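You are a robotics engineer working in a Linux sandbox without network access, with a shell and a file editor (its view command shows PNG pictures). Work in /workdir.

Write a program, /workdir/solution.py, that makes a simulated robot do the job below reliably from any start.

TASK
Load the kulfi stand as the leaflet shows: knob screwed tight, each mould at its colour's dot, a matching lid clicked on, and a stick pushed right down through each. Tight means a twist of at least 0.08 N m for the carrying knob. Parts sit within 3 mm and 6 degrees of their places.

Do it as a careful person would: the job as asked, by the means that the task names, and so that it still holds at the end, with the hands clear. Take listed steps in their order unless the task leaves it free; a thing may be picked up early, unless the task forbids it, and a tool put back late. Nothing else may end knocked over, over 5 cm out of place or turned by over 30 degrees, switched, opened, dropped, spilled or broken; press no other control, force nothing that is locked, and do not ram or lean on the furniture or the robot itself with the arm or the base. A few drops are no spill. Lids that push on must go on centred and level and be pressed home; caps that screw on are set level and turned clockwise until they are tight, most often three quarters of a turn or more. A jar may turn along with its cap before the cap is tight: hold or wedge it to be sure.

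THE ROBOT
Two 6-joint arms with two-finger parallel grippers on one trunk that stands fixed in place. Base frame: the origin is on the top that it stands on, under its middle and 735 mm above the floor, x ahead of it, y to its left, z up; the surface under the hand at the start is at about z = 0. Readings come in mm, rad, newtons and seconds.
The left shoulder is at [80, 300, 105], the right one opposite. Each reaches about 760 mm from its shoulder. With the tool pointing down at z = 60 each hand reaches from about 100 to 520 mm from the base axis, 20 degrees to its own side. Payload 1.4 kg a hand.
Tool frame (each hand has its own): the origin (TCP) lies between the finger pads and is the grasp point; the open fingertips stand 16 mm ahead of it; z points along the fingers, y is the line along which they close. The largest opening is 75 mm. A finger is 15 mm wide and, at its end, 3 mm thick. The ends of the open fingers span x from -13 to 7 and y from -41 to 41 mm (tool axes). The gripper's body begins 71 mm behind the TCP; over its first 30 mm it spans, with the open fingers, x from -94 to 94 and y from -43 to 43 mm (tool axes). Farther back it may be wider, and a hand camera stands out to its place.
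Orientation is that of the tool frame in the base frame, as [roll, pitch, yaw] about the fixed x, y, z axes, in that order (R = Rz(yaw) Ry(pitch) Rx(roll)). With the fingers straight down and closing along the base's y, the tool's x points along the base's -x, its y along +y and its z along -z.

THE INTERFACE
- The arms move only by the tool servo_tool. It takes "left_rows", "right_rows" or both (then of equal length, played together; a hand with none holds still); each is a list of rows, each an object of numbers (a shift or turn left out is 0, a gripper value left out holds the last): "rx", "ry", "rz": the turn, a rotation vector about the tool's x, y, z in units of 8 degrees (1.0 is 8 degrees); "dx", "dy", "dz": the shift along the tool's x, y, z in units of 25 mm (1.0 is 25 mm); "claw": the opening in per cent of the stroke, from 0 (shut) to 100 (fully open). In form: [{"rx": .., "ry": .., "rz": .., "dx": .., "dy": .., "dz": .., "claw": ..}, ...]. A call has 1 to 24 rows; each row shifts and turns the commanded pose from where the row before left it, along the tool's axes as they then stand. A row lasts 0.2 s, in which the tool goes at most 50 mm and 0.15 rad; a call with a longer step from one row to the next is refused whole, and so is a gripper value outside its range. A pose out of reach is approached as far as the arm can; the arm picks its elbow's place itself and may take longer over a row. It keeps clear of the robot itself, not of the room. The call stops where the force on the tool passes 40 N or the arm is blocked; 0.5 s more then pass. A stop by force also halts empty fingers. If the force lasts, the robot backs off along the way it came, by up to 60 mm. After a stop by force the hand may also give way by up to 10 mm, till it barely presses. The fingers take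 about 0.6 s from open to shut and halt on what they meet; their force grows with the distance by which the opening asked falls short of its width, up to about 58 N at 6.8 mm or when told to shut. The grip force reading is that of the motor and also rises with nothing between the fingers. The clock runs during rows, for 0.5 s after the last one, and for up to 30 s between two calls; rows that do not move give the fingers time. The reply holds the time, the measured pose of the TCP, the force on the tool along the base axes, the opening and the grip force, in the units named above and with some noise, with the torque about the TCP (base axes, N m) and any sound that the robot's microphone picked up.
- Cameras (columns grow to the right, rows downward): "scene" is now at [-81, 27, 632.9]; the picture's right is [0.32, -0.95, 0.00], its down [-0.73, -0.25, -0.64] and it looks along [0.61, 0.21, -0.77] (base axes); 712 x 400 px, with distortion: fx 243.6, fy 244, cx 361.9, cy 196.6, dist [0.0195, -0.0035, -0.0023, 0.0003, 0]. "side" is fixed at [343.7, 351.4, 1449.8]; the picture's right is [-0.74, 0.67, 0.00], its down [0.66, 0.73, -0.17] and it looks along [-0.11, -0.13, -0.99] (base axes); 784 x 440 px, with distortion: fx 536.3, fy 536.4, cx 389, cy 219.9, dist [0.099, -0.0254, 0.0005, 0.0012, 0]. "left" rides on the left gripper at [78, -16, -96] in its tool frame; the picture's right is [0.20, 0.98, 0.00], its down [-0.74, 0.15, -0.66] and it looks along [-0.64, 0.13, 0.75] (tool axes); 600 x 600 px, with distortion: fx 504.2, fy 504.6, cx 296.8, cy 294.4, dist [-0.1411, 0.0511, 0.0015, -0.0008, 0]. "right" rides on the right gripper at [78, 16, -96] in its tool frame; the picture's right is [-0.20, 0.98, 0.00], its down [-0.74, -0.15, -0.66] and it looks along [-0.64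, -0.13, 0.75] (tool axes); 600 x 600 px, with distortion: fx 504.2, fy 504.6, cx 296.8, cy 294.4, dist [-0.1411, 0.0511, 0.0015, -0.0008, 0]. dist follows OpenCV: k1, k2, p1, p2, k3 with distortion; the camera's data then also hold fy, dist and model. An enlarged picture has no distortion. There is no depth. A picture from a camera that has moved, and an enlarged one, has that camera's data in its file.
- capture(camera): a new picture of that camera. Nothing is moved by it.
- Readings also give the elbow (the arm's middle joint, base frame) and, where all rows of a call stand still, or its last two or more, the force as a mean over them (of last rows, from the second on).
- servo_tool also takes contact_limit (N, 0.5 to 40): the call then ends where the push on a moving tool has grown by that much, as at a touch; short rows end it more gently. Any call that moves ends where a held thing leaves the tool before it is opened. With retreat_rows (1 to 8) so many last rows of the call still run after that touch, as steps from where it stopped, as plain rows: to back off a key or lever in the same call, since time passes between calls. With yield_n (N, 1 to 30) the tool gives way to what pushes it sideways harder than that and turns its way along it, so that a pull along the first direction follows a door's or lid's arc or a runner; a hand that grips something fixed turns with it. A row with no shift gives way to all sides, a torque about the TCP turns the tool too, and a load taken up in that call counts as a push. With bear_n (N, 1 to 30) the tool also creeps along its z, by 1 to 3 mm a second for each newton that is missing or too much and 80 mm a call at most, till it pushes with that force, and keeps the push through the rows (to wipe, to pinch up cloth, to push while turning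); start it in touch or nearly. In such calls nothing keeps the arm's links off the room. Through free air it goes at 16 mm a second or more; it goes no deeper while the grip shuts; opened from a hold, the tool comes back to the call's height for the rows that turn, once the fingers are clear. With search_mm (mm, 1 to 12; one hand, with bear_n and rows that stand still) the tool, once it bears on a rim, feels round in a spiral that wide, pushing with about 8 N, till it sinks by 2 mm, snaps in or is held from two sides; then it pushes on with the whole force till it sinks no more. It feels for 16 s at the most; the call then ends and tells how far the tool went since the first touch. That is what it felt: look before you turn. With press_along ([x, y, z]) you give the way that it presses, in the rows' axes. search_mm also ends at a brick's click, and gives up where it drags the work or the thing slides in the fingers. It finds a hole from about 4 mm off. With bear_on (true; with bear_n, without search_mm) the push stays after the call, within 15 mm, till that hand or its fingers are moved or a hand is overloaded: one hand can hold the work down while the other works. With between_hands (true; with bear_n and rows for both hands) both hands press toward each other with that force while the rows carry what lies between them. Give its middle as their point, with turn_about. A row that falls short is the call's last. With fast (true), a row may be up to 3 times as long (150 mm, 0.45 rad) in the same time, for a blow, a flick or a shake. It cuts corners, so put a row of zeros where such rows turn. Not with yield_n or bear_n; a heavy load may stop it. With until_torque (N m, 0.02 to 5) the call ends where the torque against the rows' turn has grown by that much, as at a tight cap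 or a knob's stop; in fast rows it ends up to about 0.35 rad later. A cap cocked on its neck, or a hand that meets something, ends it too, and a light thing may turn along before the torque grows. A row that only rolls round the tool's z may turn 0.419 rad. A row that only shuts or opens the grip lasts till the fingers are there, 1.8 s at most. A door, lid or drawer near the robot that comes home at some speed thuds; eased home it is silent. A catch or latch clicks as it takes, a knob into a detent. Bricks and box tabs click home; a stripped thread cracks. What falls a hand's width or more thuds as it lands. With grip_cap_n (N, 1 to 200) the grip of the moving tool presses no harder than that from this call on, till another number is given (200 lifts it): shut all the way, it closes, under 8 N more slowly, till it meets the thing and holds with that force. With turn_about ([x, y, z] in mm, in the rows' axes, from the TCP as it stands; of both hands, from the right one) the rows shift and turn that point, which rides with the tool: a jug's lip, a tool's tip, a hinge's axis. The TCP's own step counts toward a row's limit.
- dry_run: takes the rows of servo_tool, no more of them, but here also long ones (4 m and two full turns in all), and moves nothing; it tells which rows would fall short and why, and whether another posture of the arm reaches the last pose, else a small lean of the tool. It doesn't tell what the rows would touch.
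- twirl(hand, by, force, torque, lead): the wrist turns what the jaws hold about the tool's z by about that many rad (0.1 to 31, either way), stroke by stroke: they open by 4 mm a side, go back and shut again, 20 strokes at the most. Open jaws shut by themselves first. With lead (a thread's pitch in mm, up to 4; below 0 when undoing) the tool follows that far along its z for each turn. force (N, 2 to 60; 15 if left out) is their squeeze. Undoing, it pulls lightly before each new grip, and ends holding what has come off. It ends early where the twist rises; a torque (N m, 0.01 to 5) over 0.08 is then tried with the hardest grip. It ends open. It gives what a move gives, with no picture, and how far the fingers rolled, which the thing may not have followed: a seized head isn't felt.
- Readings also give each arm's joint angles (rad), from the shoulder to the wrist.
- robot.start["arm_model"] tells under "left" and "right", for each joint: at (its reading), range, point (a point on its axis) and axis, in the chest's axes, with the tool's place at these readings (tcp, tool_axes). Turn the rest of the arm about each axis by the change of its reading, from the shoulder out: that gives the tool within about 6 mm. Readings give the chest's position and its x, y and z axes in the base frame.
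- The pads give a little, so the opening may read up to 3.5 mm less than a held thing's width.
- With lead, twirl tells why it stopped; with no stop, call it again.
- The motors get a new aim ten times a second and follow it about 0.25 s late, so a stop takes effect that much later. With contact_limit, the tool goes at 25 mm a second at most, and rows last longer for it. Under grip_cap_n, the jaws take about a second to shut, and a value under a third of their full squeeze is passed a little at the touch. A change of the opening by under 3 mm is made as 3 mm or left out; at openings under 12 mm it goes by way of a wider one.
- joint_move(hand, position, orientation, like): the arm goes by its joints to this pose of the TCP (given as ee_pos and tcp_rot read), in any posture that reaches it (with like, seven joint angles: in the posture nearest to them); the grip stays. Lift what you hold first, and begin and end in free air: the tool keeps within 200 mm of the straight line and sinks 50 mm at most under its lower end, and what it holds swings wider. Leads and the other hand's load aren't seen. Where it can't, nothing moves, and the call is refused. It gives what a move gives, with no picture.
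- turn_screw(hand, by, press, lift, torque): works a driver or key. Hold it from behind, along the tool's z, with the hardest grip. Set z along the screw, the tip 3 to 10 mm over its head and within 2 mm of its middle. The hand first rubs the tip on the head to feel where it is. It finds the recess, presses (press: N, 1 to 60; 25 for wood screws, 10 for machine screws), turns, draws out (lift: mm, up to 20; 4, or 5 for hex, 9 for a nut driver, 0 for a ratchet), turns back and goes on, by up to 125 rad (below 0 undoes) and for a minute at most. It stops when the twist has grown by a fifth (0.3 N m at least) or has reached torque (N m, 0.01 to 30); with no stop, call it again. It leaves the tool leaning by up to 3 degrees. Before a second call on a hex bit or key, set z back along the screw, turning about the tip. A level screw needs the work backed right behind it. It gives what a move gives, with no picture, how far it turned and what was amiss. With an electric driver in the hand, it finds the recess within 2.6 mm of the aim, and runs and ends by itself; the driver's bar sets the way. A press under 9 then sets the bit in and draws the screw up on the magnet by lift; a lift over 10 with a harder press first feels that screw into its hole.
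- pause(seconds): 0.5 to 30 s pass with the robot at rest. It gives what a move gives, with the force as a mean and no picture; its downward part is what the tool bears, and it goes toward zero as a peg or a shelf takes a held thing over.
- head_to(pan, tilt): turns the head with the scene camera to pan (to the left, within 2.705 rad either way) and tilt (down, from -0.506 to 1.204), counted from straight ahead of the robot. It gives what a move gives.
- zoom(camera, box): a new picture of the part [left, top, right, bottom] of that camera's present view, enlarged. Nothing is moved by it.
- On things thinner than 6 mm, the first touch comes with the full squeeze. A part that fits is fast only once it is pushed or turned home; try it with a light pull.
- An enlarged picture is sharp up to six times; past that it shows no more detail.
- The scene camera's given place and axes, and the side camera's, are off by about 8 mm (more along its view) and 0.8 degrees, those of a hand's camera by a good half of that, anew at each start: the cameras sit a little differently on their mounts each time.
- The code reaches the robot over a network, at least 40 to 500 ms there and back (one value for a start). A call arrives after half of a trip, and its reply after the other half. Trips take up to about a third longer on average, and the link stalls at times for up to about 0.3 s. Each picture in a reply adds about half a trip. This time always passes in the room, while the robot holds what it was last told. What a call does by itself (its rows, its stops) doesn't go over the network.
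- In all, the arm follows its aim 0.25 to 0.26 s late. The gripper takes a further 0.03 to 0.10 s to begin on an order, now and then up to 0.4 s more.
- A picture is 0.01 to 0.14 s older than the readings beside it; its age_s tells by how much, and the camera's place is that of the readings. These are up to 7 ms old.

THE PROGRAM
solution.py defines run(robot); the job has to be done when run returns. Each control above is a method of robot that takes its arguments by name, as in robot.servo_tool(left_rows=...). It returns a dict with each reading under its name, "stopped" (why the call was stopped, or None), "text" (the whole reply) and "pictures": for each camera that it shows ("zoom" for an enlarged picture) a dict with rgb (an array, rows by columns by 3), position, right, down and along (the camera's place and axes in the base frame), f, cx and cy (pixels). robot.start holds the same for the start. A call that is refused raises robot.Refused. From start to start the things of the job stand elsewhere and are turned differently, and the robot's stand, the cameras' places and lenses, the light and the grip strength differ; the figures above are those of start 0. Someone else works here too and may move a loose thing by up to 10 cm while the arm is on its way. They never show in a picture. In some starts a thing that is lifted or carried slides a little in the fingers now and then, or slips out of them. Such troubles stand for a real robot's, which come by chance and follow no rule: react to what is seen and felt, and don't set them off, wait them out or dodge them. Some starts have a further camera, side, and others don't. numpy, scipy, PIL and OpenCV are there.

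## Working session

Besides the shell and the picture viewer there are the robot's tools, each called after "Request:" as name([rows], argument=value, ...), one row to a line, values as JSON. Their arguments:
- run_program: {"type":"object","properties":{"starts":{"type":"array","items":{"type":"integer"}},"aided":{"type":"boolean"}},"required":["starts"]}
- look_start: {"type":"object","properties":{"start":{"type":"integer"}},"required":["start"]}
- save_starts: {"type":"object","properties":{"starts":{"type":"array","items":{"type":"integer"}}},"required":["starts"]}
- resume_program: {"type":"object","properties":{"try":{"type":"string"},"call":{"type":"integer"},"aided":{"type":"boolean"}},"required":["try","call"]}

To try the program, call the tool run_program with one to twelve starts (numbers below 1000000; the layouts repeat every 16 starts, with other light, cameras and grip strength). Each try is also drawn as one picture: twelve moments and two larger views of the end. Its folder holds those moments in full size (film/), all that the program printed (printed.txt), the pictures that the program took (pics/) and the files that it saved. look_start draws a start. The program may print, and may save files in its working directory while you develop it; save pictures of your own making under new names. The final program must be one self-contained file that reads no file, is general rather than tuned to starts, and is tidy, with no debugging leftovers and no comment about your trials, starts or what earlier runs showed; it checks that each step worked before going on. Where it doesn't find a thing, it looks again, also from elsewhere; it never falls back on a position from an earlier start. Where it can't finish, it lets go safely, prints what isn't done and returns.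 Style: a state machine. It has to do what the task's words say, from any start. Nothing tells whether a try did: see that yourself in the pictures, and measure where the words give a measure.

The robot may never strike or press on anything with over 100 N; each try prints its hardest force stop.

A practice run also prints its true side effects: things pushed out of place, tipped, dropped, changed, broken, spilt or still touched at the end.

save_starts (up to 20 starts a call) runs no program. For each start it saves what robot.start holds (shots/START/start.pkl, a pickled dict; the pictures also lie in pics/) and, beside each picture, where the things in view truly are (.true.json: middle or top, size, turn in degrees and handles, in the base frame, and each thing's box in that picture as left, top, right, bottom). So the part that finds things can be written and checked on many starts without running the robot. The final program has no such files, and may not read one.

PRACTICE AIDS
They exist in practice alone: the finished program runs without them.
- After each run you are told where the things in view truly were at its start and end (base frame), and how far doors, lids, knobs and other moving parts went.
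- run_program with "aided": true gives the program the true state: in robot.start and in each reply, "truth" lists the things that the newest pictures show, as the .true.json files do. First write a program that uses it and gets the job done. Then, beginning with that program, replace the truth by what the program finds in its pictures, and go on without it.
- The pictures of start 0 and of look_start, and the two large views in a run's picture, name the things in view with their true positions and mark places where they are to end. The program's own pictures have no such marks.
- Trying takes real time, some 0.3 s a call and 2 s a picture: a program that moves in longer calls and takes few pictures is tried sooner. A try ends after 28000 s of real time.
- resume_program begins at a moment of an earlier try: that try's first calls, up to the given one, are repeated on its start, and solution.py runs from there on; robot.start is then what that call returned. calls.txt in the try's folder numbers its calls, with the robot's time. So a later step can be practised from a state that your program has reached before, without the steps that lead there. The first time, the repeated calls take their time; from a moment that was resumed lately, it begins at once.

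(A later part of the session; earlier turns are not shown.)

View /tmp/side_0.png

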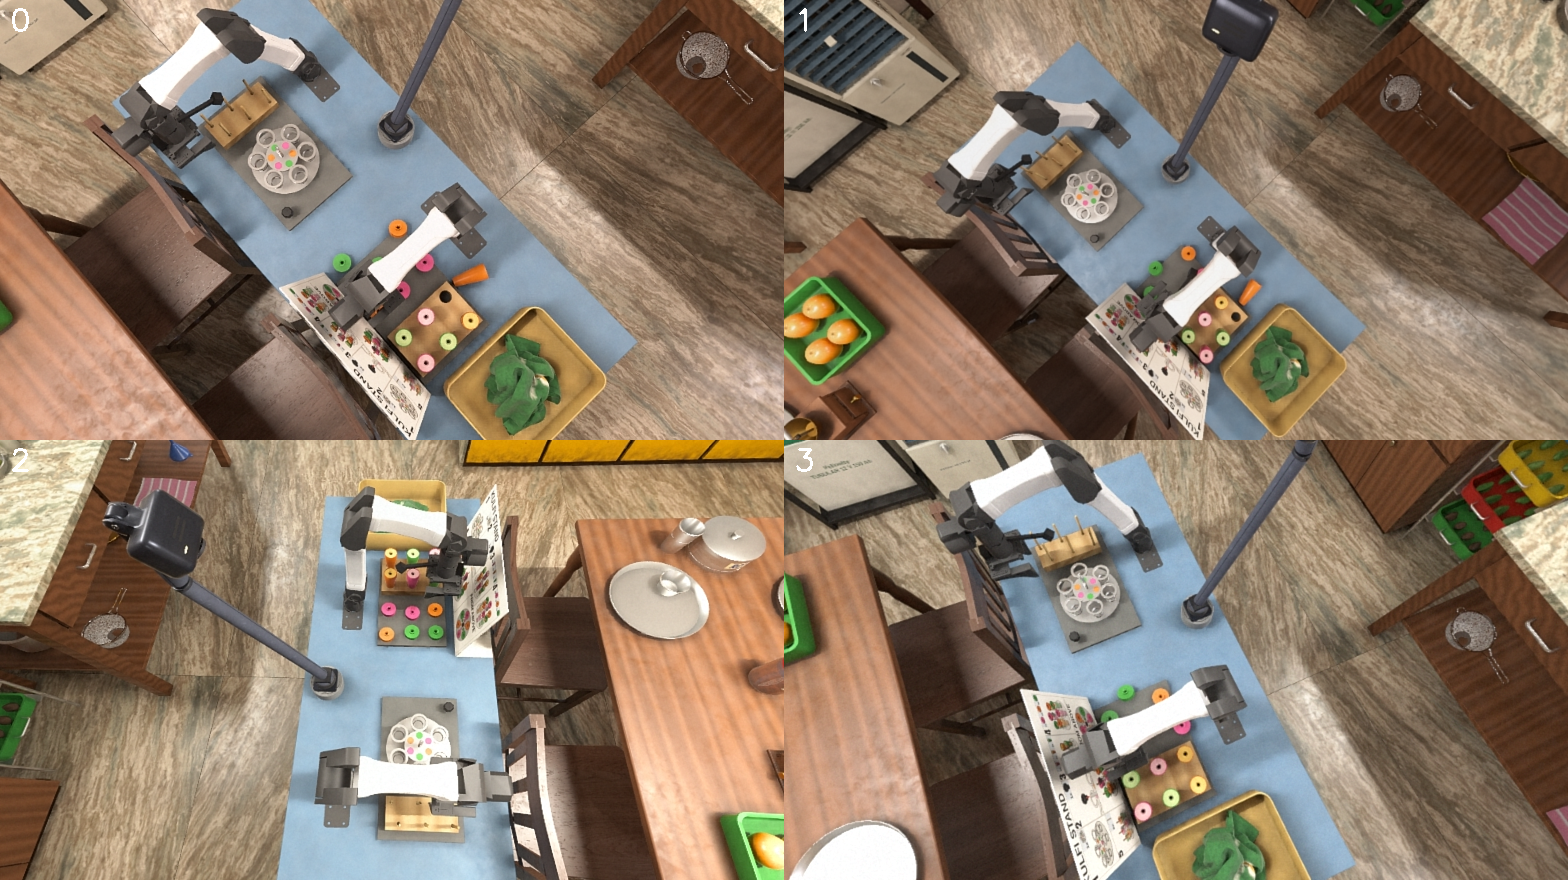

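View /tmp/scene_0.png

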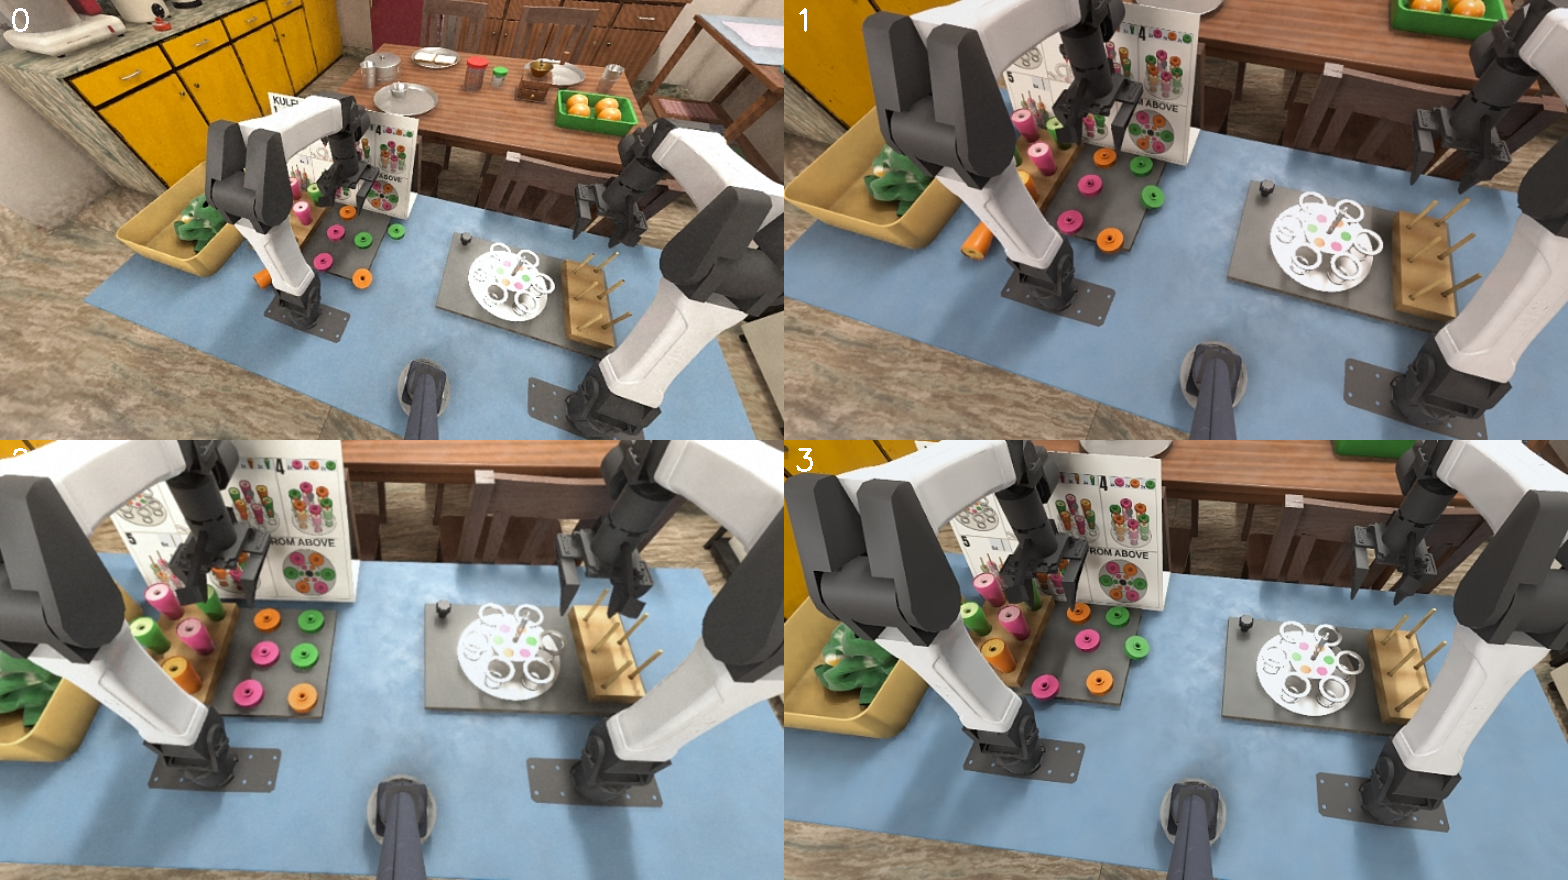

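```bash
cd /workdir; python3 -c "
import json,glob
for s in range(8,16):
    th={}
    for f in glob.glob(f'shots/{s}/pics/*.true.json'):
        for t in json.load(open(f))['things']:
            th[(t['name'],tuple(t['centre']))]=t
    print('---',s)
    for k in sorted(th):
        t=th[k]; print('  ',t['name'][:12],[int(x) for x in t['centre']],int(t['yaw']),t['tilt'],end=';')
    print()
import pickle
for s in range(16):
    d=pickle.load(open(f'shots/{s}/start.pkl','rb'))
    p=d['pictures']
    print(s,d['left_ee_pos'],d['right_ee_pos'],d['head pan, tilt'],p['scene']['position'],p['scene']['f'],p['scene']['rgb'].shape,p['left']['f'],p['left']['rgb'].shape,p['right']['f'],d['arm_model']['left']['point'][0],d['arm_model']['right']['point'][0],'side' in p)
"
python3 -c "
import cv2,numpy as np
for cam in ['scene','side']:
  for g in range(2):
    ims=[]
    for s in range(4+g*6,4+g*6+6):
        im=cv2.imread(f'/workdir/shots/{s}/pics/000_{cam}.png')
        if im is None: im=np.zeros((400,712,3),np.uint8)
        im=cv2.resize(im,(784,440))
        cv2.putText(im,str(s),(10,30),0,1,(255,255,255),2)
        ims.append(im)
    cv2.imwrite(f'/tmp/{cam}_{g}.png',np.vstack([np.hstack(ims[:2]),np.hstack(ims[2:4]),np.hstack(ims[4:])]))
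"
```

```text
--- 8
   bamboo stick [208, -285, 70] -90 0;   bamboo stick [228, -335, 70] -90 0;   bamboo stick [278, -285, 70] -90 0;   bamboo stick [298, -335, 70] -90 0;   bamboo stick [348, -285, 70] -90 0;   bamboo stick [368, -335, 70] -90 0;   carrying kno [373, -20, 29] -90 0;   mango kulfi  [209, 414, 57] -90 0;   mango kulfi  [209, 494, 57] -90 0;   mould lid [163, 338, 19] -71 26;   mould lid [293, 211, 21] 173 0;   mould lid [364, 326, 21] -90 0;   pista kulfi  [284, 495, 57] -90 0;   pista kulfi  [359, 416, 57] -90 0;   rose kulfi m [284, 415, 57] -90 0;   rose kulfi m [359, 496, 57] -90 0;
--- 9
   bamboo stick [208, -335, 70] -90 0;   bamboo stick [228, -385, 70] -90 0;   bamboo stick [278, -335, 70] -90 0;   bamboo stick [298, -385, 70] -90 0;   bamboo stick [348, -335, 70] -90 0;   bamboo stick [368, -385, 70] -90 0;   carrying kno [373, -70, 29] -90 0;   mango kulfi  [127, 433, 16] 115 83;   mango kulfi  [213, 375, 57] -90 0;   mould lid [209, 285, 21] -90 0;   mould lid [288, 200, 21] -90 0;   mould lid [363, 307, 21] 80 0;   pista kulfi  [288, 455, 57] -90 0;   pista kulfi  [363, 375, 57] -90 0;   rose kulfi m [288, 375, 57] -90 0;   rose kulfi m [363, 455, 57] -90 0;
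--- 10
   bamboo stick [208, -335, 70] -90 0;   bamboo stick [228, -385, 70] -90 0;   bamboo stick [278, -335, 70] -90 0;   bamboo stick [298, -385, 70] -90 0;   bamboo stick [348, -335, 70] -90 0;   bamboo stick [368, -385, 70] -90 0;   carrying kno [373, -70, 29] -90 0;   mango kulfi  [127, 474, 16] -62 83;   mango kulfi  [213, 375, 57] -90 0;   mould lid [183, 311, 21] 175 0;   mould lid [279, 184, 21] -70 0;   mould lid [367, 285, 21] -90 0;   pista kulfi  [288, 455, 57] -90 0;   pista kulfi  [363, 375, 57] -90 0;   rose kulfi m [288, 375, 57] -90 0;   rose kulfi m [363, 455, 57] -90 0;
--- 11
   bamboo stick [208, -335, 70] -90 0;   bamboo stick [228, -385, 70] -90 0;   bamboo stick [278, -335, 70] -90 0;   bamboo stick [298, -385, 70] -90 0;   bamboo stick [348, -335, 70] -90 0;   bamboo stick [368, -385, 70] -90 0;   carrying kno [373, -70, 29] -90 0;   mango kulfi  [186, 446, 57] -87 0;   mango kulfi  [190, 366, 57] -87 0;   mould lid [165, 298, 21] -102 0;   mould lid [272, 157, 21] -72 0;   mould lid [349, 285, 21] -87 0;   pista kulfi  [261, 450, 57] -87 0;   pista kulfi  [340, 375, 57] -87 0;   rose kulfi m [265, 370, 57] -87 0;   rose kulfi m [335, 455, 57] -87 0;
--- 12
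   bamboo stick [208, -335, 70] -90 0;   bamboo stick [228, -385, 70] -90 0;   bamboo stick [278, -335, 70] -90 0;   bamboo stick [298, -385, 70] -90 0;   bamboo stick [348, -335, 70] -90 0;   carrying kno [373, -70, 29] -90 0;   mango kulfi  [213, 375, 57] -90 0;   mango kulfi  [213, 455, 57] -90 0;   mould lid [209, 285, 21] -90 0;   mould lid [288, 200, 21] -90 0;   mould lid [359, 295, 21] -87 0;   mould lid [367, 200, 21] -90 0;   pista kulfi  [288, 455, 57] -90 0;   pista kulfi  [363, 375, 57] -90 0;   rose kulfi m [288, 375, 57] -90 0;   rose kulfi m [363, 455, 57] -90 0;
--- 13
   bamboo stick [208, -335, 70] -90 0;   bamboo stick [228, -385, 70] -90 0;   bamboo stick [278, -335, 70] -90 0;   bamboo stick [298, -385, 70] -90 0;   bamboo stick [348, -335, 70] -90 0;   carrying kno [373, -70, 29] -90 0;   mango kulfi  [199, 445, 57] -88 0;   mango kulfi  [202, 365, 57] -88 0;   mould lid [165, 290, 21] -3 0;   mould lid [283, 193, 21] -88 0;   mould lid [352, 267, 21] 141 0;   mould lid [356, 179, 21] -121 0;   pista kulfi  [274, 448, 57] -88 0;   pista kulfi  [352, 370, 57] -88 0;   rose kulfi m [277, 368, 57] -88 0;   rose kulfi m [349, 450, 57] -88 0;
--- 14
   bamboo stick [208, -335, 70] -90 0;   bamboo stick [228, -385, 70] -90 0;   bamboo stick [278, -335, 70] -90 0;   bamboo stick [298, -385, 70] -90 0;   bamboo stick [348, -335, 70] -90 0;   carrying kno [373, -70, 29] -90 0;   mango kulfi  [213, 375, 57] -90 0;   mango kulfi  [213, 455, 57] -90 0;   mould lid [209, 285, 21] -90 0;   mould lid [258, 157, 21] -95 0;   mould lid [367, 200, 21] -90 0;   mould lid [367, 285, 21] -90 0;   pista kulfi  [288, 455, 57] -90 0;   pista kulfi  [363, 375, 57] -90 0;   rose kulfi m [288, 375, 57] -90 0;   rose kulfi m [363, 455, 57] -90 0;
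--- 15
   bamboo stick [208, -335, 70] -90 0;   bamboo stick [228, -385, 70] -90 0;   bamboo stick [278, -335, 70] -90 0;   bamboo stick [298, -385, 70] -90 0;   bamboo stick [348, -335, 70] -90 0;   carrying kno [373, -70, 29] -90 0;   mango kulfi  [202, 452, 57] -88 0;   mango kulfi  [204, 372, 57] -88 0;   mould lid [204, 282, 21] -88 0;   mould lid [286, 200, 21] -88 0;   mould lid [361, 288, 21] -88 0;   mould lid [364, 203, 21] -88 0;   pista kulfi  [276, 455, 57] -88 0;   pista kulfi  [354, 378, 57] -88 0;   rose kulfi m [279, 375, 57] -88 0;   rose kulfi m [351, 458, 57] -88 0;
0 [305.5, 296.7, 127.9] [398.3, -296.2, 123.4] [0.33, 0.874] [-81.   27.  632.9] 243.6 (400, 712, 3) 504.2 (600, 600, 3) 504.2 [60.0, 300.0, -40.9] [60.0, -300.0, -40.9] True
1 [300.2, 296.5, 145.6] [398.1, -296.6, 120.3] [0.267, 1.005] [-87.7  19.9 622.6] 321.0 (400, 712, 3) 504.2 (600, 600, 3) 504.2 [60.0, 300.0, -40.9] [60.0, -300.0, -40.9] True
2 [306.1, 297.7, 129.0] [306.5, -296.8, 126.2] [0.045, 1.033] [-87.1   3.3 620.5] 337.8 (400, 712, 3) 504.2 (600, 600, 3) 504.2 [60.0, 300.0, -40.9] [60.0, -300.0, -40.9] True
3 [306.4, 296.4, 123.1] [397.8, -295.9, 120.2] [0.117, 1.005] [-85.5   8.7 622.6] 320.4 (400, 712, 3) 504.2 (600, 600, 3) 504.2 [60.0, 300.0, -40.9] [60.0, -300.0, -40.9] True
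4 [306.2, 296.3, 131.2] [301.8, -296.9, 128.7] [0.028, 1.028] [-86.8   2.  620.9] 292.8 (400, 712, 3) 504.2 (600, 600, 3) 504.2 [60.0, 300.0, -40.9] [60.0, -300.0, -40.9] True
5 [306.0, 296.7, 129.5] [306.5, -297.0, 125.7] [0.262, 1.066] [-92.   18.3 618.1] 245.4 (400, 712, 3) 504.2 (600, 600, 3) 504.2 [60.0, 300.0, -40.9] [60.0, -300.0, -40.9] True
6 [238.0, 461.0, 127.9] [398.7, -296.6, 131.9] [0.122, 0.873] [-76.9  10.2 633.1] 251.7 (400, 712, 3) 504.2 (600, 600, 3) 504.2 [60.0, 300.0, -40.9] [60.0, -300.0, -40.9] True
7 [307.4, 296.5, 122.2] [307.2, -297.2, 125.9] [0.054, 1.03] [-86.9   3.9 620.8] 333.1 (400, 712, 3) 504.2 (600, 600, 3) 504.2 [60.0, 300.0, -40.9] [60.0, -300.0, -40.9] True
8 [160.6, 544.9, 135.3] [397.1, -296.7, 123.7] [0.066, 0.881] [-77.    5.6 632.4] 320.7 (400, 712, 3) 504.2 (600, 600, 3) 504.2 [60.0, 300.0, -40.9] [60.0, -300.0, -40.9] True
9 [306.2, 296.4, 127.1] [397.9, -296.5, 124.2] [0.22, 0.876] [-78.5  18.2 632.8] 242.1 (400, 712, 3) 504.2 (600, 600, 3) 504.2 [60.0, 300.0, -40.9] [60.0, -300.0, -40.9] True
10 [306.5, 297.2, 127.0] [306.9, -297.2, 125.4] [0.11, 1.047] [-88.6   7.9 619.4] 322.3 (400, 712, 3) 504.2 (600, 600, 3) 504.2 [60.0, 300.0, -40.9] [60.0, -300.0, -40.9] True
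11 [306.5, 296.6, 127.3] [307.6, -297.0, 126.0] [0.129, 0.906] [-78.9  10.5 630.4] 338.1 (400, 712, 3) 504.2 (600, 600, 3) 504.2 [60.0, 300.0, -40.9] [60.0, -300.0, -40.9] True
12 [158.4, 539.3, 119.8] [308.9, -296.8, 124.1] [0.07, 0.97] [-82.9   5.4 625.2] 314.2 (400, 712, 3) 504.2 (600, 600, 3) 504.2 [60.0, 300.0, -40.9] [60.0, -300.0, -40.9] True
13 [308.3, 297.9, 123.8] [304.8, -296.6, 127.4] [-0.024, 0.838] [-74.2  -2.1 636. ] 263.9 (400, 712, 3) 504.2 (600, 600, 3) 504.2 [60.0, 300.0, -40.9] [60.0, -300.0, -40.9] True
14 [308.6, 297.0, 122.4] [307.5, -297.2, 125.9] [-0.038, 0.981] [-83.4  -3.  624.4] 271.0 (400, 712, 3) 504.2 (600, 600, 3) 504.2 [60.0, 300.0, -40.9] [60.0, -300.0, -40.9] True
15 [305.8, 296.1, 127.7] [306.4, -297.0, 125.9] [0.22, 0.892] [-79.4  17.9 631.6] 276.8 (400, 712, 3) 504.2 (600, 600, 3) 504.2 [60.0, 300.0, -40.9] [60.0, -300.0, -40.9] True
```

View /tmp/scene_0.png

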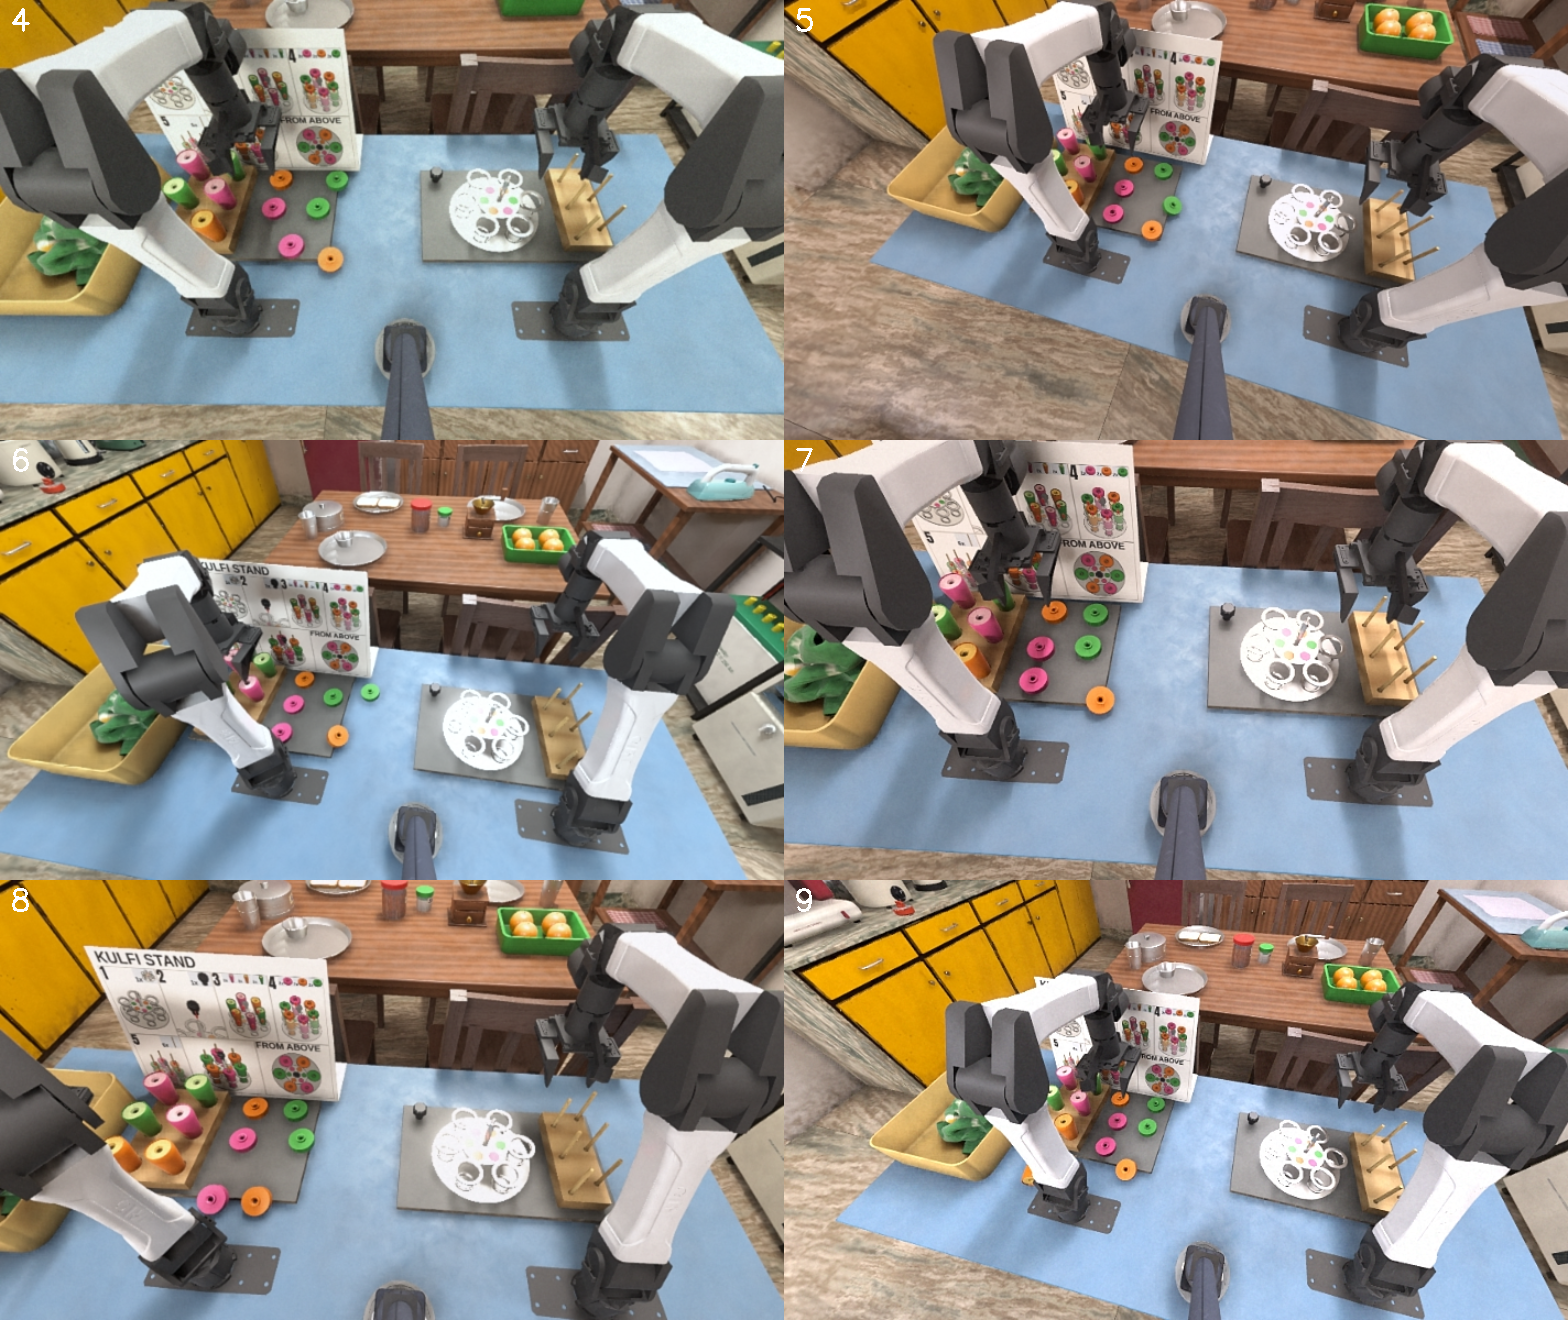

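View /tmp/scene_1.png

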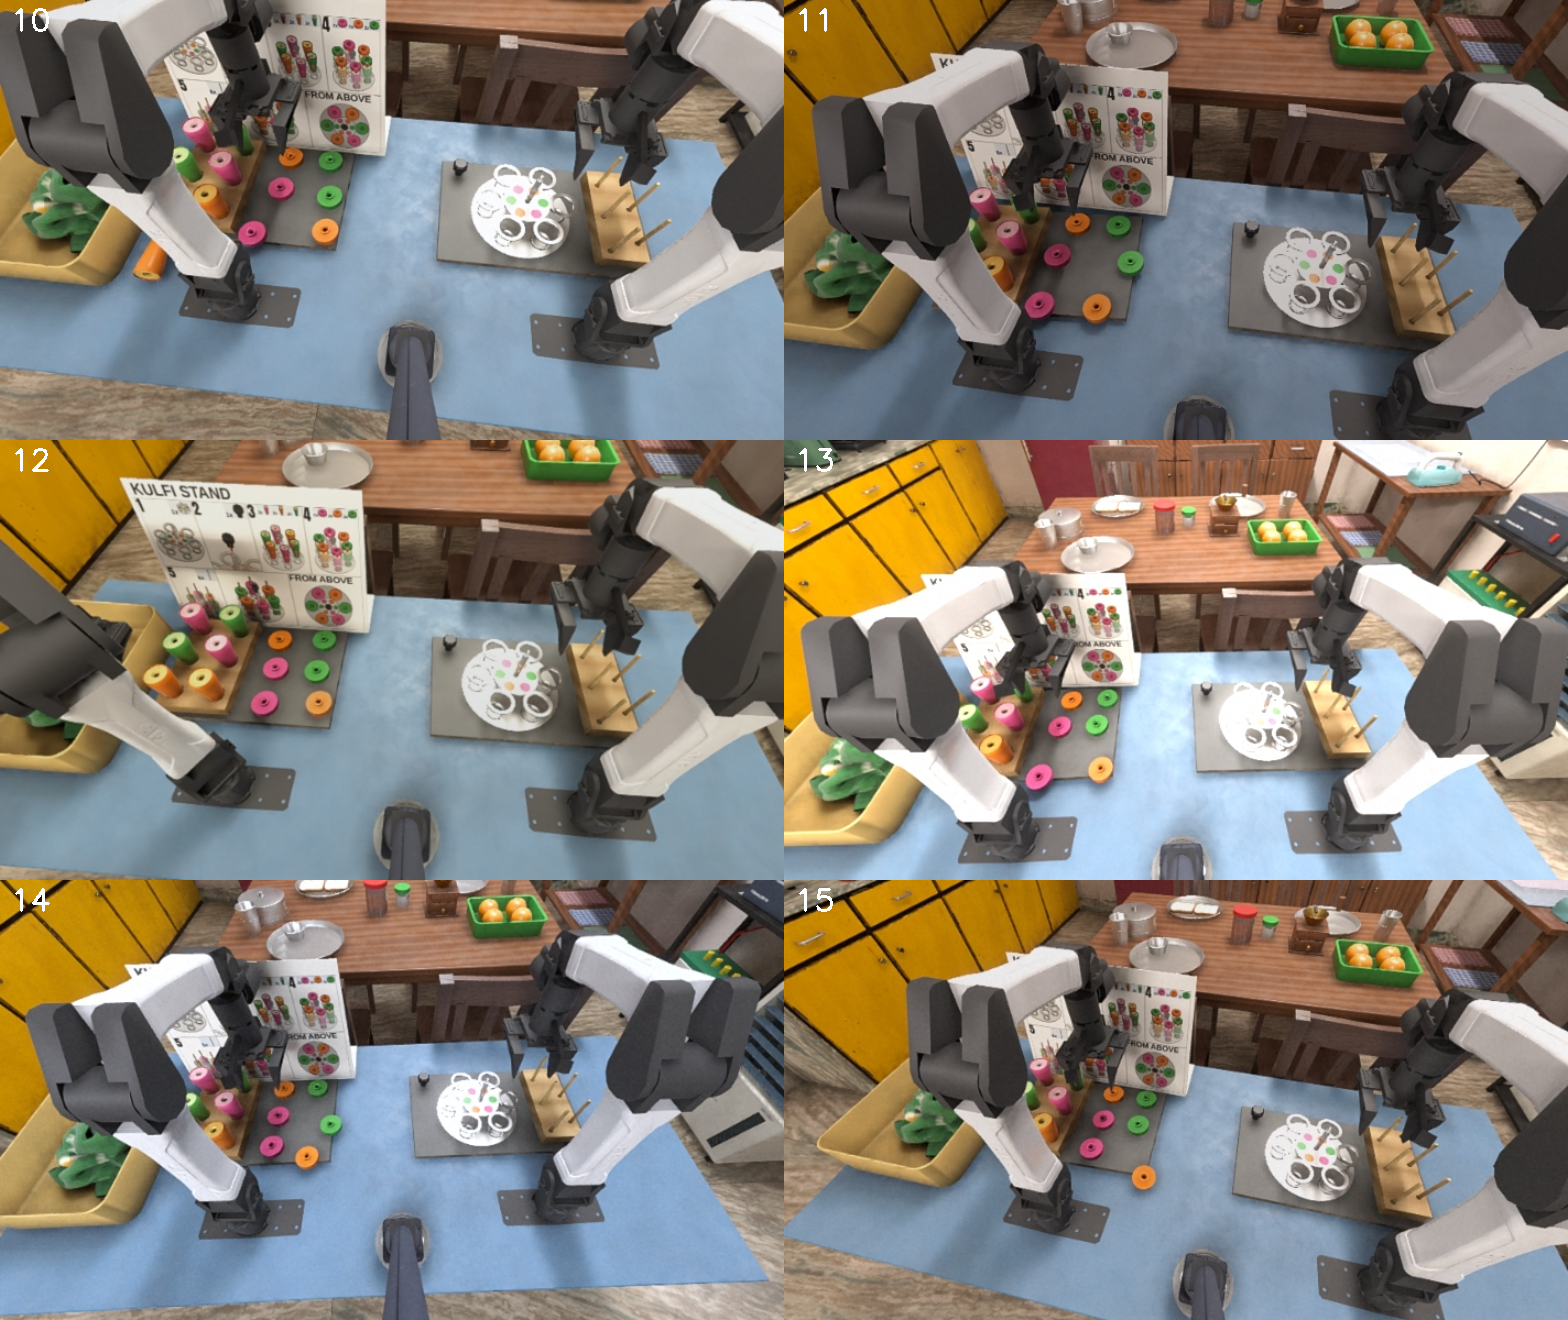

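```bash
cd /workdir; cat > solution.py <<'EOF'
import numpy as np, json
def run(robot):
    print(json.dumps(robot.start.get('truth'))[:3000])
    print([k for k in dir(robot) if not k.startswith('_')])
    for box in ([70,50,200,150],[150,60,320,140],[110,130,320,210],[370,190,510,310],[90,170,290,320],[470,180,600,310]):
        r=robot.zoom(camera='scene',box=box)
        p=r['pictures']['zoom']
        print(r['time'] if 'time' in r else r.keys(),{k:(v if k!='rgb' else v.shape) for k,v in p.items()})
    print(r['text'])
EOF
```

```text
(no output)
```

Request:
run_program(starts=[8], aided=true)

```text
start 8: the program ran to its end; ended at 1 s after 6 calls; force stops 0; side effects: none; picture: runs/002_start8/film.png
truly, at the start (base frame, mm): pista kulfi mould middle [284.0, 495.0, 57.0], turned -90.0 degrees; bamboo stick middle [208.0, -285.0, 70.0], turned -90.0 degrees; mango kulfi mould middle [209.0, 414.0, 57.0], turned -90.0 degrees; bamboo stick middle [278.0, -285.0, 70.0], turned -90.0 degrees; rose kulfi mould middle [359.0, 496.0, 57.0], turned -90.0 degrees; bamboo stick middle [348.0, -285.0, 70.0], turned -90.0 degrees; pista kulfi mould middle [359.0, 416.0, 57.0], turned -90.0 degrees; bamboo stick middle [228.0, -335.0, 70.0], turned -90.0 degrees; mango kulfi mould middle [209.0, 494.0, 57.0], turned -90.0 degrees; bamboo stick middle [298.0, -335.0, 70.0], turned -90.0 degrees; rose kulfi mould middle [284.0, 415.0, 57.0], turned -90.0 degrees; bamboo stick middle [368.0, -335.0, 70.0], turned -90.0 degrees; carrying knob middle [373.0, -20.0, 29.0], turned -90.0 degrees; mould lid middle [293.0, 211.0, 21.0], turned 173.0 degrees; mould lid middle [364.0, 326.0, 21.0], turned -90.0 degrees; mould lid middle [163.0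, 338.0, 19.0], turned -71.0 degrees
truly, at the end (base frame, mm): pista kulfi mould middle [284.0, 495.0, 57.0], turned -90.0 degrees; bamboo stick middle [208.0, -285.0, 70.0], turned -90.0 degrees; mango kulfi mould middle [209.0, 414.0, 57.0], turned -90.0 degrees; bamboo stick middle [278.0, -285.0, 70.0], turned -90.0 degrees; rose kulfi mould middle [359.0, 496.0, 57.0], turned -90.0 degrees; bamboo stick middle [348.0, -285.0, 70.0], turned -90.0 degrees; pista kulfi mould middle [359.0, 416.0, 57.0], turned -90.0 degrees; bamboo stick middle [228.0, -335.0, 70.0], turned -90.0 degrees; mango kulfi mould middle [209.0, 494.0, 57.0], turned -90.0 degrees; bamboo stick middle [298.0, -335.0, 70.0], turned -90.0 degrees; rose kulfi mould middle [284.0, 415.0, 57.0], turned -90.0 degrees; bamboo stick middle [368.0, -335.0, 70.0], turned -90.0 degrees; carrying knob middle [373.0, -20.0, 29.0], turned -90.0 degrees; mould lid middle [293.0, 211.0, 21.0], turned 173.0 degrees; mould lid middle [364.0, 326.0, 21.0], turned -90.0 degrees; mould lid middle [163.0, 338.0, 19.0], turned -71.0 degrees
t": 0, "foot_top_z": [12.0, 30.0]}, {"name": "mould lid", "centre": [364.0, 326.0, 21.0], "size": [49.0, 49.0, 18.0], "yaw": -90.0, "tilt": 0, "foot_top_z": [12.0, 30.0]}, {"name": "mould lid", "centre": [163.0, 338.0, 19.0], "size": [49.0, 49.0, 18.0], "yaw": -71.0, "tilt": 26, "foot_top_z": [-3.0, 40.0]}]
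['Refused', 'start']
dict_keys(['stopped', 'text', '4.01 times; it has an f, cx and cy of its own', 'truth', 'pictures']) {'position': array([-77. ,   5.6, 632.4]), 'right': array([ 0.0671, -0.9977,  0.    ]), 'down': array([-0.77  , -0.0518, -0.6359]), 'along': array([ 0.6345,  0.0427, -0.7718]), 'f': 1284.7, 'cx': 1254.0, 'cy': 579.0, 'age_s': 0.05, 'rgb': (398, 712, 3)}
dict_keys(['stopped', 'text', '4.23 times; it has an f, cx and cy of its own', 'truth', 'pictures']) {'position': array([-77. ,   5.6, 632.4]), 'right': array([ 0.0671, -0.9977,  0.    ]), 'down': array([-0.77  , -0.0518, -0.6359]), 'along': array([ 0.6345,  0.0427, -0.7718]), 'f': 1355.8, 'cx': 888.1, 'cy': 602.9, 'age_s': 0.03, 'rgb': (398, 712, 3)}
dict_keys(['stopped', 'text', '3.43 times; it has an f, cx and cy of its own', 'truth', 'pictures']) {'position': array([-77. ,   5.6, 632.4]), 'right': array([ 0.0671, -0.9977,  0.    ]), 'down': array([-0.77  , -0.0518, -0.6359]), 'along': array([ 0.6345,  0.0427, -0.7718]), 'f': 1099.7, 'cx': 855.4, 'cy': 289.0, 'age_s': 0.043, 'rgb': (398, 712, 3)}
dict_keys(['stopped', 'text', '3.32 times; it has an f, cx and cy of its own', 'truth', 'pictures']) {'position': array([-77. ,   5.6, 632.4]), 'right': array([ 0.0671, -0.9977,  0.    ]), 'down': array([-0.77  , -0.0518, -0.6359]), 'along': array([ 0.6345,  0.0427, -0.7718]), 'f': 1065.0, 'cx': 97.5, 'cy': 21.6, 'age_s': 0.056, 'rgb': (398, 712, 3)}
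dict_keys(['stopped', 'text', '2.66 times; it has an f, cx and cy of its own', 'truth', 'pictures']) {'position': array([-77. ,   5.6, 632.4]), 'right': array([ 0.0671, -0.9977,  0.    ]), 'down': array([-0.77  , -0.0518, -0.6359]), 'along': array([ 0.6345,  0.0427, -0.7718]), 'f': 852.7, 'cx': 808.9, 'cy': 70.2, 'age_s': 0.035, 'rgb': (398, 712, 3)}
dict_keys(['stopped', 'text', '3.07 times; it has an f, cx and cy of its own', 'truth', 'pictures']) {'position': array([-77. ,   5.6, 632.4]), 'right': array([ 0.0671, -0.9977,  0.    ]), 'down': array([-0.77  , -0.0518, -0.6359]), 'along': array([ 0.6345,  0.0427, -0.7718]), 'f': 984.9, 'cx': -171.4, 'cy': 50.5, 'age_s': 0.048, 'rgb': (398, 712, 3)}
3.07 times; it has an f, cx and cy of its own
```

```bash
cd /workdir; ls -R runs/002_start8; cat runs/002_start8/calls.txt; python3 -c "
import cv2,numpy as np,glob
fs=sorted(glob.glob('runs/002_start8/pics/*zoom*.png'));print(fs)
ims=[cv2.imread(f) for f in fs]
cv2.imwrite('/tmp/a.png',np.vstack([np.hstack(ims[:2]),np.hstack(ims[2:4]),np.hstack(ims[4:])]))
"
```

```text
runs/002_start8:
calls.txt
film
film.png
pics
printed.txt
solution.py

runs/002_start8/film:
00_0s.png
01_0s.png
02_0s.png
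03_0s.png
04_0s.png
05_0s.png
06_1s.png
07_1s.png
08_1s.png
09_1s.png
10_1s.png
11_1s.png

runs/002_start8/pics:
000_left.json
000_left.png
000_right.json
000_right.png
000_scene.json
000_scene.png
000_side.json
000_side.png
001_zoom.json
001_zoom.png
002_zoom.json
002_zoom.png
003_zoom.json
003_zoom.png
004_zoom.json
004_zoom.png
005_zoom.json
005_zoom.png
006_zoom.json
006_zoom.png
1 0.1 s zoom
2 0.2 s zoom
3 0.2 s zoom
4 0.3 s zoom
5 0.4 s zoom
6 0.5 s zoom
['runs/002_start8/pics/001_zoom.png', 'runs/002_start8/pics/002_zoom.png', 'runs/002_start8/pics/003_zoom.png', 'runs/002_start8/pics/004_zoom.png', 'runs/002_start8/pics/005_zoom.png', 'runs/002_start8/pics/006_zoom.png']
```

View /tmp/a.png

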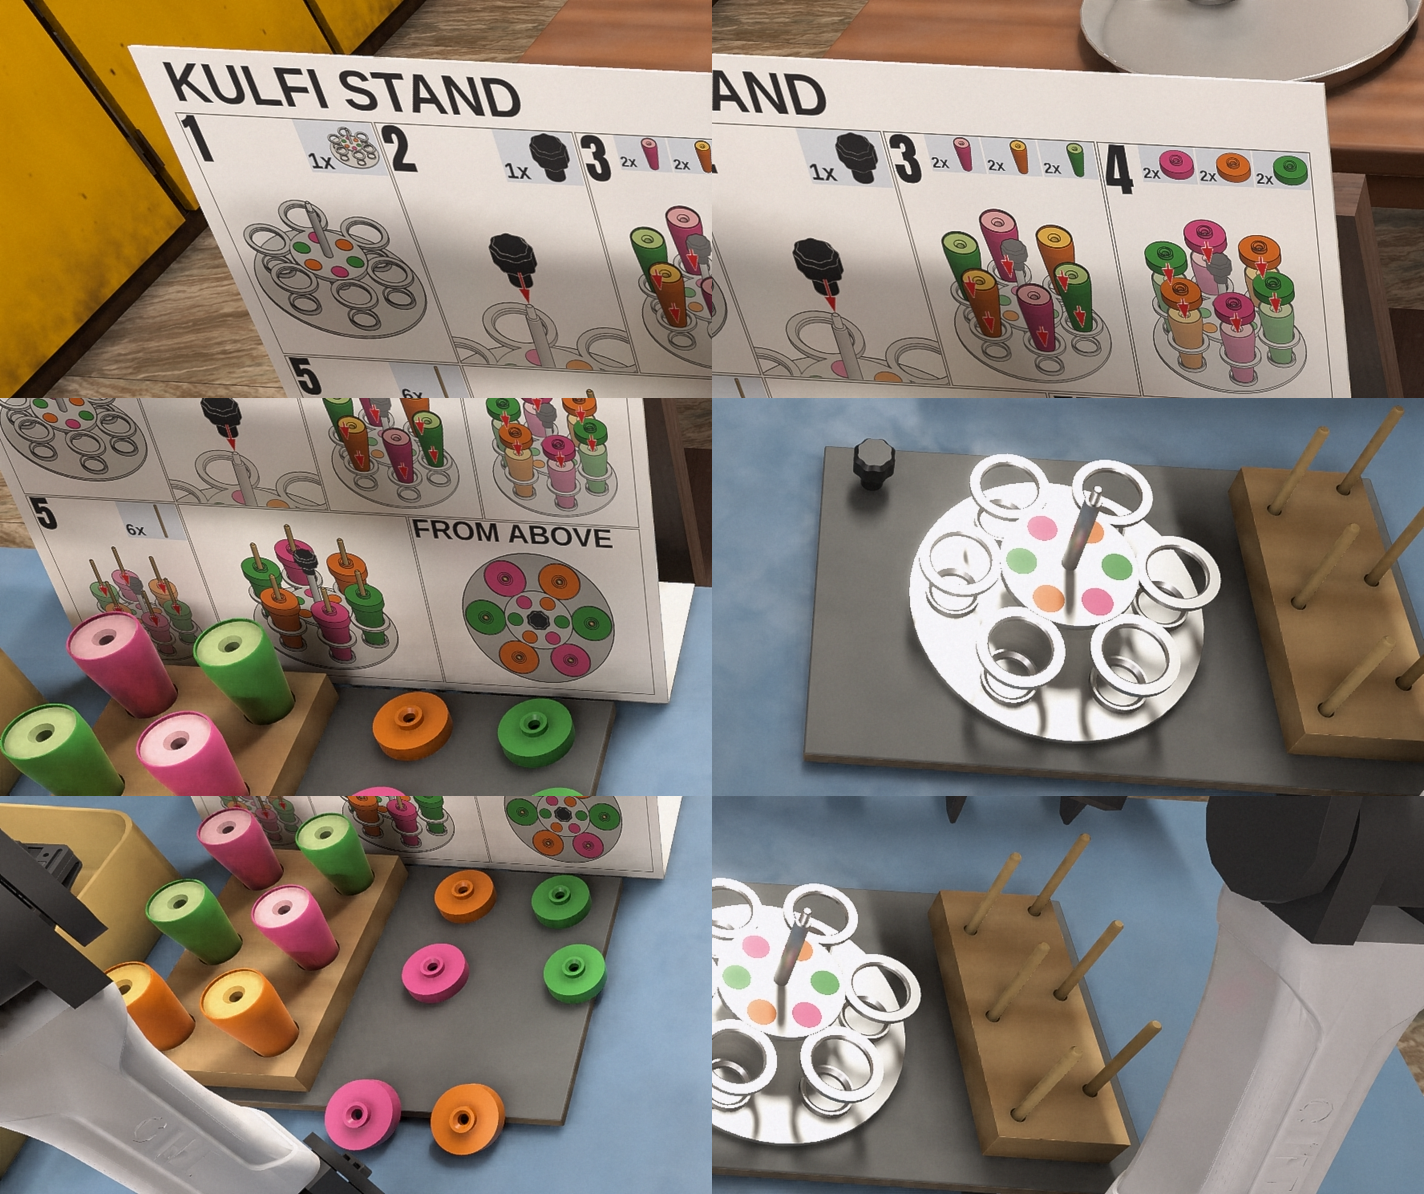

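```bash
cd /workdir; cat > solution.py <<'EOF'
import numpy as np, json, time
from scipy.spatial.transform import Rotation as Rot
def show(tag,r,t0):
    print(tag,'t',r.get('time'),'real %.2f'%(time.time()-t0),r['right_ee_pos'],r['right_tcp_rot'],r['right_ft_force'],r['right_opening'],list(r.get('pictures',{})),r['stopped'])
def run(robot):
    t0=time.time()
    r=robot.servo_tool(right_rows=[{}]*2); show('still',r,t0); print(r['text']); print(r.keys())
    t0=time.time(); r=robot.servo_tool(right_rows=[{}]*2); show('still',r,t0)
    t0=time.time(); r=robot.servo_tool(right_rows=[{'dz':-1}]*3); show('up75',r,t0)
    t0=time.time(); r=robot.servo_tool(right_rows=[{}]*2); show('still',r,t0)
    t0=time.time(); r=robot.joint_move(hand='right',position=[300,-200,200],orientation=[np.pi,0,np.pi]); show('jm',r,t0); print(r['text'])
    for d in (1,1,1,1,1,1,-1,-1,-1,-1,-1,-1):
        t0=time.time(); r=robot.servo_tool(right_rows=[{'dy':d/25}]); show('dy%d'%d,r,t0)
    for d in (2,2,2,2,-2,-2,-2,-2):
        t0=time.time(); r=robot.servo_tool(right_rows=[{'dx':d/25}]); show('dx%d'%d,r,t0)
    for d in (2,2,2,2,-2,-2,-2,-2):
        t0=time.time(); r=robot.servo_tool(right_rows=[{'dz':d/25}]); show('dz%d'%d,r,t0)
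    t0=time.time(); r=robot.joint_move(hand='right',position=[300,-200,200],orientation=[np.pi,0,np.pi]); show('jm',r,t0)
    t0=time.time(); r=robot.joint_move(hand='right',position=[302,-200,200],orientation=[np.pi,0,np.pi]); show('jm',r,t0)
    t0=time.time(); r=robot.pause(seconds=1); show('pause',r,t0); print(r['text'])
    t0=time.time(); r=robot.dry_run(right_rows=[{'dx':-10}]); print(r)
    t0=time.time(); r=robot.capture(camera='right'); print(time.time()-t0, r['text'], r.keys())
    t0=time.time(); r=robot.zoom(camera='right',box=[150,0,450,300]); print(time.time()-t0)
    t0=time.time(); r=robot.head_to(pan=0,tilt=1.0); show('head',r,t0)
EOF
```

```text
(no output)
```

Request:
run_program(starts=[2])

```text
start 2: the program crashed; ended at 4 s after 5 calls; force stops 0; side effects: none; picture: runs/003_start2/film.png
truly, at the start (base frame, mm): pista kulfi mould middle [262.0, 442.0, 57.0], turned -90.0 degrees; bamboo stick middle [208.0, -335.0, 70.0], turned -90.0 degrees; mango kulfi mould middle [188.0, 361.0, 57.0], turned -90.0 degrees; bamboo stick middle [278.0, -335.0, 70.0], turned -90.0 degrees; rose kulfi mould middle [337.0, 442.0, 57.0], turned -90.0 degrees; bamboo stick middle [348.0, -335.0, 70.0], turned -90.0 degrees; pista kulfi mould middle [338.0, 362.0, 57.0], turned -90.0 degrees; bamboo stick middle [228.0, -385.0, 70.0], turned -90.0 degrees; mango kulfi mould middle [187.0, 441.0, 57.0], turned -90.0 degrees; bamboo stick middle [298.0, -385.0, 70.0], turned -90.0 degrees; rose kulfi mould middle [263.0, 362.0, 57.0], turned -90.0 degrees; bamboo stick middle [368.0, -385.0, 70.0], turned -90.0 degrees; carrying knob middle [373.0, -70.0, 29.0], turned -90.0 degrees; mould lid middle [264.0, 187.0, 21.0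], turned -90.0 degrees; mould lid middle [342.0, 272.0, 21.0], turned -90.0 degrees; mould lid middle [184.0, 271.0, 21.0], turned -90.0 degrees
truly, at the end (base frame, mm): pista kulfi mould middle [262.0, 442.0, 57.0], turned -90.0 degrees; bamboo stick middle [208.0, -335.0, 70.0], turned -90.0 degrees; mango kulfi mould middle [188.0, 361.0, 57.0], turned -90.0 degrees; bamboo stick middle [278.0, -335.0, 70.0], turned -90.0 degrees; rose kulfi mould middle [337.0, 442.0, 57.0], turned -90.0 degrees; bamboo stick middle [348.0, -335.0, 70.0], turned -90.0 degrees; pista kulfi mould middle [338.0, 362.0, 57.0], turned -90.0 degrees; bamboo stick middle [228.0, -385.0, 70.0], turned -90.0 degrees; mango kulfi mould middle [187.0, 441.0, 57.0], turned -90.0 degrees; bamboo stick middle [298.0, -385.0, 70.0], turned -90.0 degrees; rose kulfi mould middle [263.0, 362.0, 57.0], turned -90.0 degrees; bamboo stick middle [368.0, -385.0, 70.0], turned -90.0 degrees; carrying knob middle [373.0, -70.0, 29.0], turned -90.0 degrees; mould lid middle [264.0, 187.0, 21.0], turned -90.0 degrees; mould lid middle [342.0, 272.0, 21.0], turned -90.0 degrees; mould lid middle [184.0, 271.0, 21.0], turned -90.0 degrees
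 t 1.0 real 0.54 [306.5, -296.7, 126.2] [3.134, -0.018, 3.141] [-0.9, -0.2, 0.8] 75.0 [] None
time: 1.0
left_ee_pos: [306.1, 297.5, 128.9]
left_tcp_rot: [-3.141, -0.014, -3.14]
left_ft_force: [-0.1, -0.5, 0.4]
left_mean force: [-0.13, -0.23, 0.06]
left_wrist_torque: [-0.01, 0.01, 0.04]
left_opening: 75.0
left_grasp_force: 0.0
left_joint angles: [0.009, 0.08, 0.0, 1.73, 1.346, 1.571, 0.009]
left_elbow: [101.1, 300.0, 368.0]
right_ee_pos: [306.5, -296.7, 126.2]
right_tcp_rot: [3.134, -0.018, 3.141]
right_ft_force: [-0.9, -0.2, 0.8]
right_mean force: [-0.09, 0.29, 0.08]
right_wrist_torque: [0.0, 0.0, 0.02]
right_opening: 75.0
right_grasp_force: 0.0
right_joint angles: [0.009, 0.086, 0.0, 1.735, 1.339, 1.564, 0.009]
right_elbow: [102.9, -300.0, 367.9]
right joints allow a turn about the tool's z of: [2.094, -2.094]
chest position: [0.0, -0.1, 104.9]
chest axes: [[1.0, 0.0, 0.0], [0.0, 1.0, 0.0], [0.0, 0.0, 1.0]]
head pan, tilt: [0.045, 1.033]
dict_keys(['stopped', 'text', 'time', 'left_ee_pos', 'left_tcp_rot', 'left_ft_force', 'left_mean force', 'left_wrist_torque', 'left_opening', 'left_grasp_force', 'left_joint angles', 'left_elbow', 'right_ee_pos', 'right_tcp_rot', 'right_ft_force', 'right_mean force', 'right_wrist_torque', 'right_opening', 'right_grasp_force', 'right_joint angles', 'right_elbow', "right joints allow a turn about the tool's z of", 'chest position', 'chest axes', 'head pan, tilt', 'pictures'])
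still t 2.0 real 0.44 [306.5, -296.7, 126.2] [3.134, -0.018, 3.141] [0.5, -0.4, 0.9] 75.0 [] None
up75 t 3.1 real 0.57 [308.5, -295.9, 174.5] [3.135, -0.01, -3.14] [-1.7, -1.6, -2.0] 75.0 [] None
still t 4.1 real 0.54 [308.6, -295.9, 174.5] [3.135, -0.01, -3.14] [-1.7, 0.4, -2.1] 75.0 [] None
Traceback (most recent call last):
  File "solution.py", line 11, in run
    t0=time.time(); r=robot.joint_move(hand='right',position=[300,-200,200],orientation=[np.pi,0,np.pi]); show('jm',r,t0); print(r['text'])
                      ~~~~~~~~~~~~~~~~^^^^^^^^^^^^^^^^^^^^^^^^^^^^^^^^^^^^^^^^^^^^^^^^^^^^^^^^^^^^^^^^^^
Refused: it found no way there; nothing moved
```

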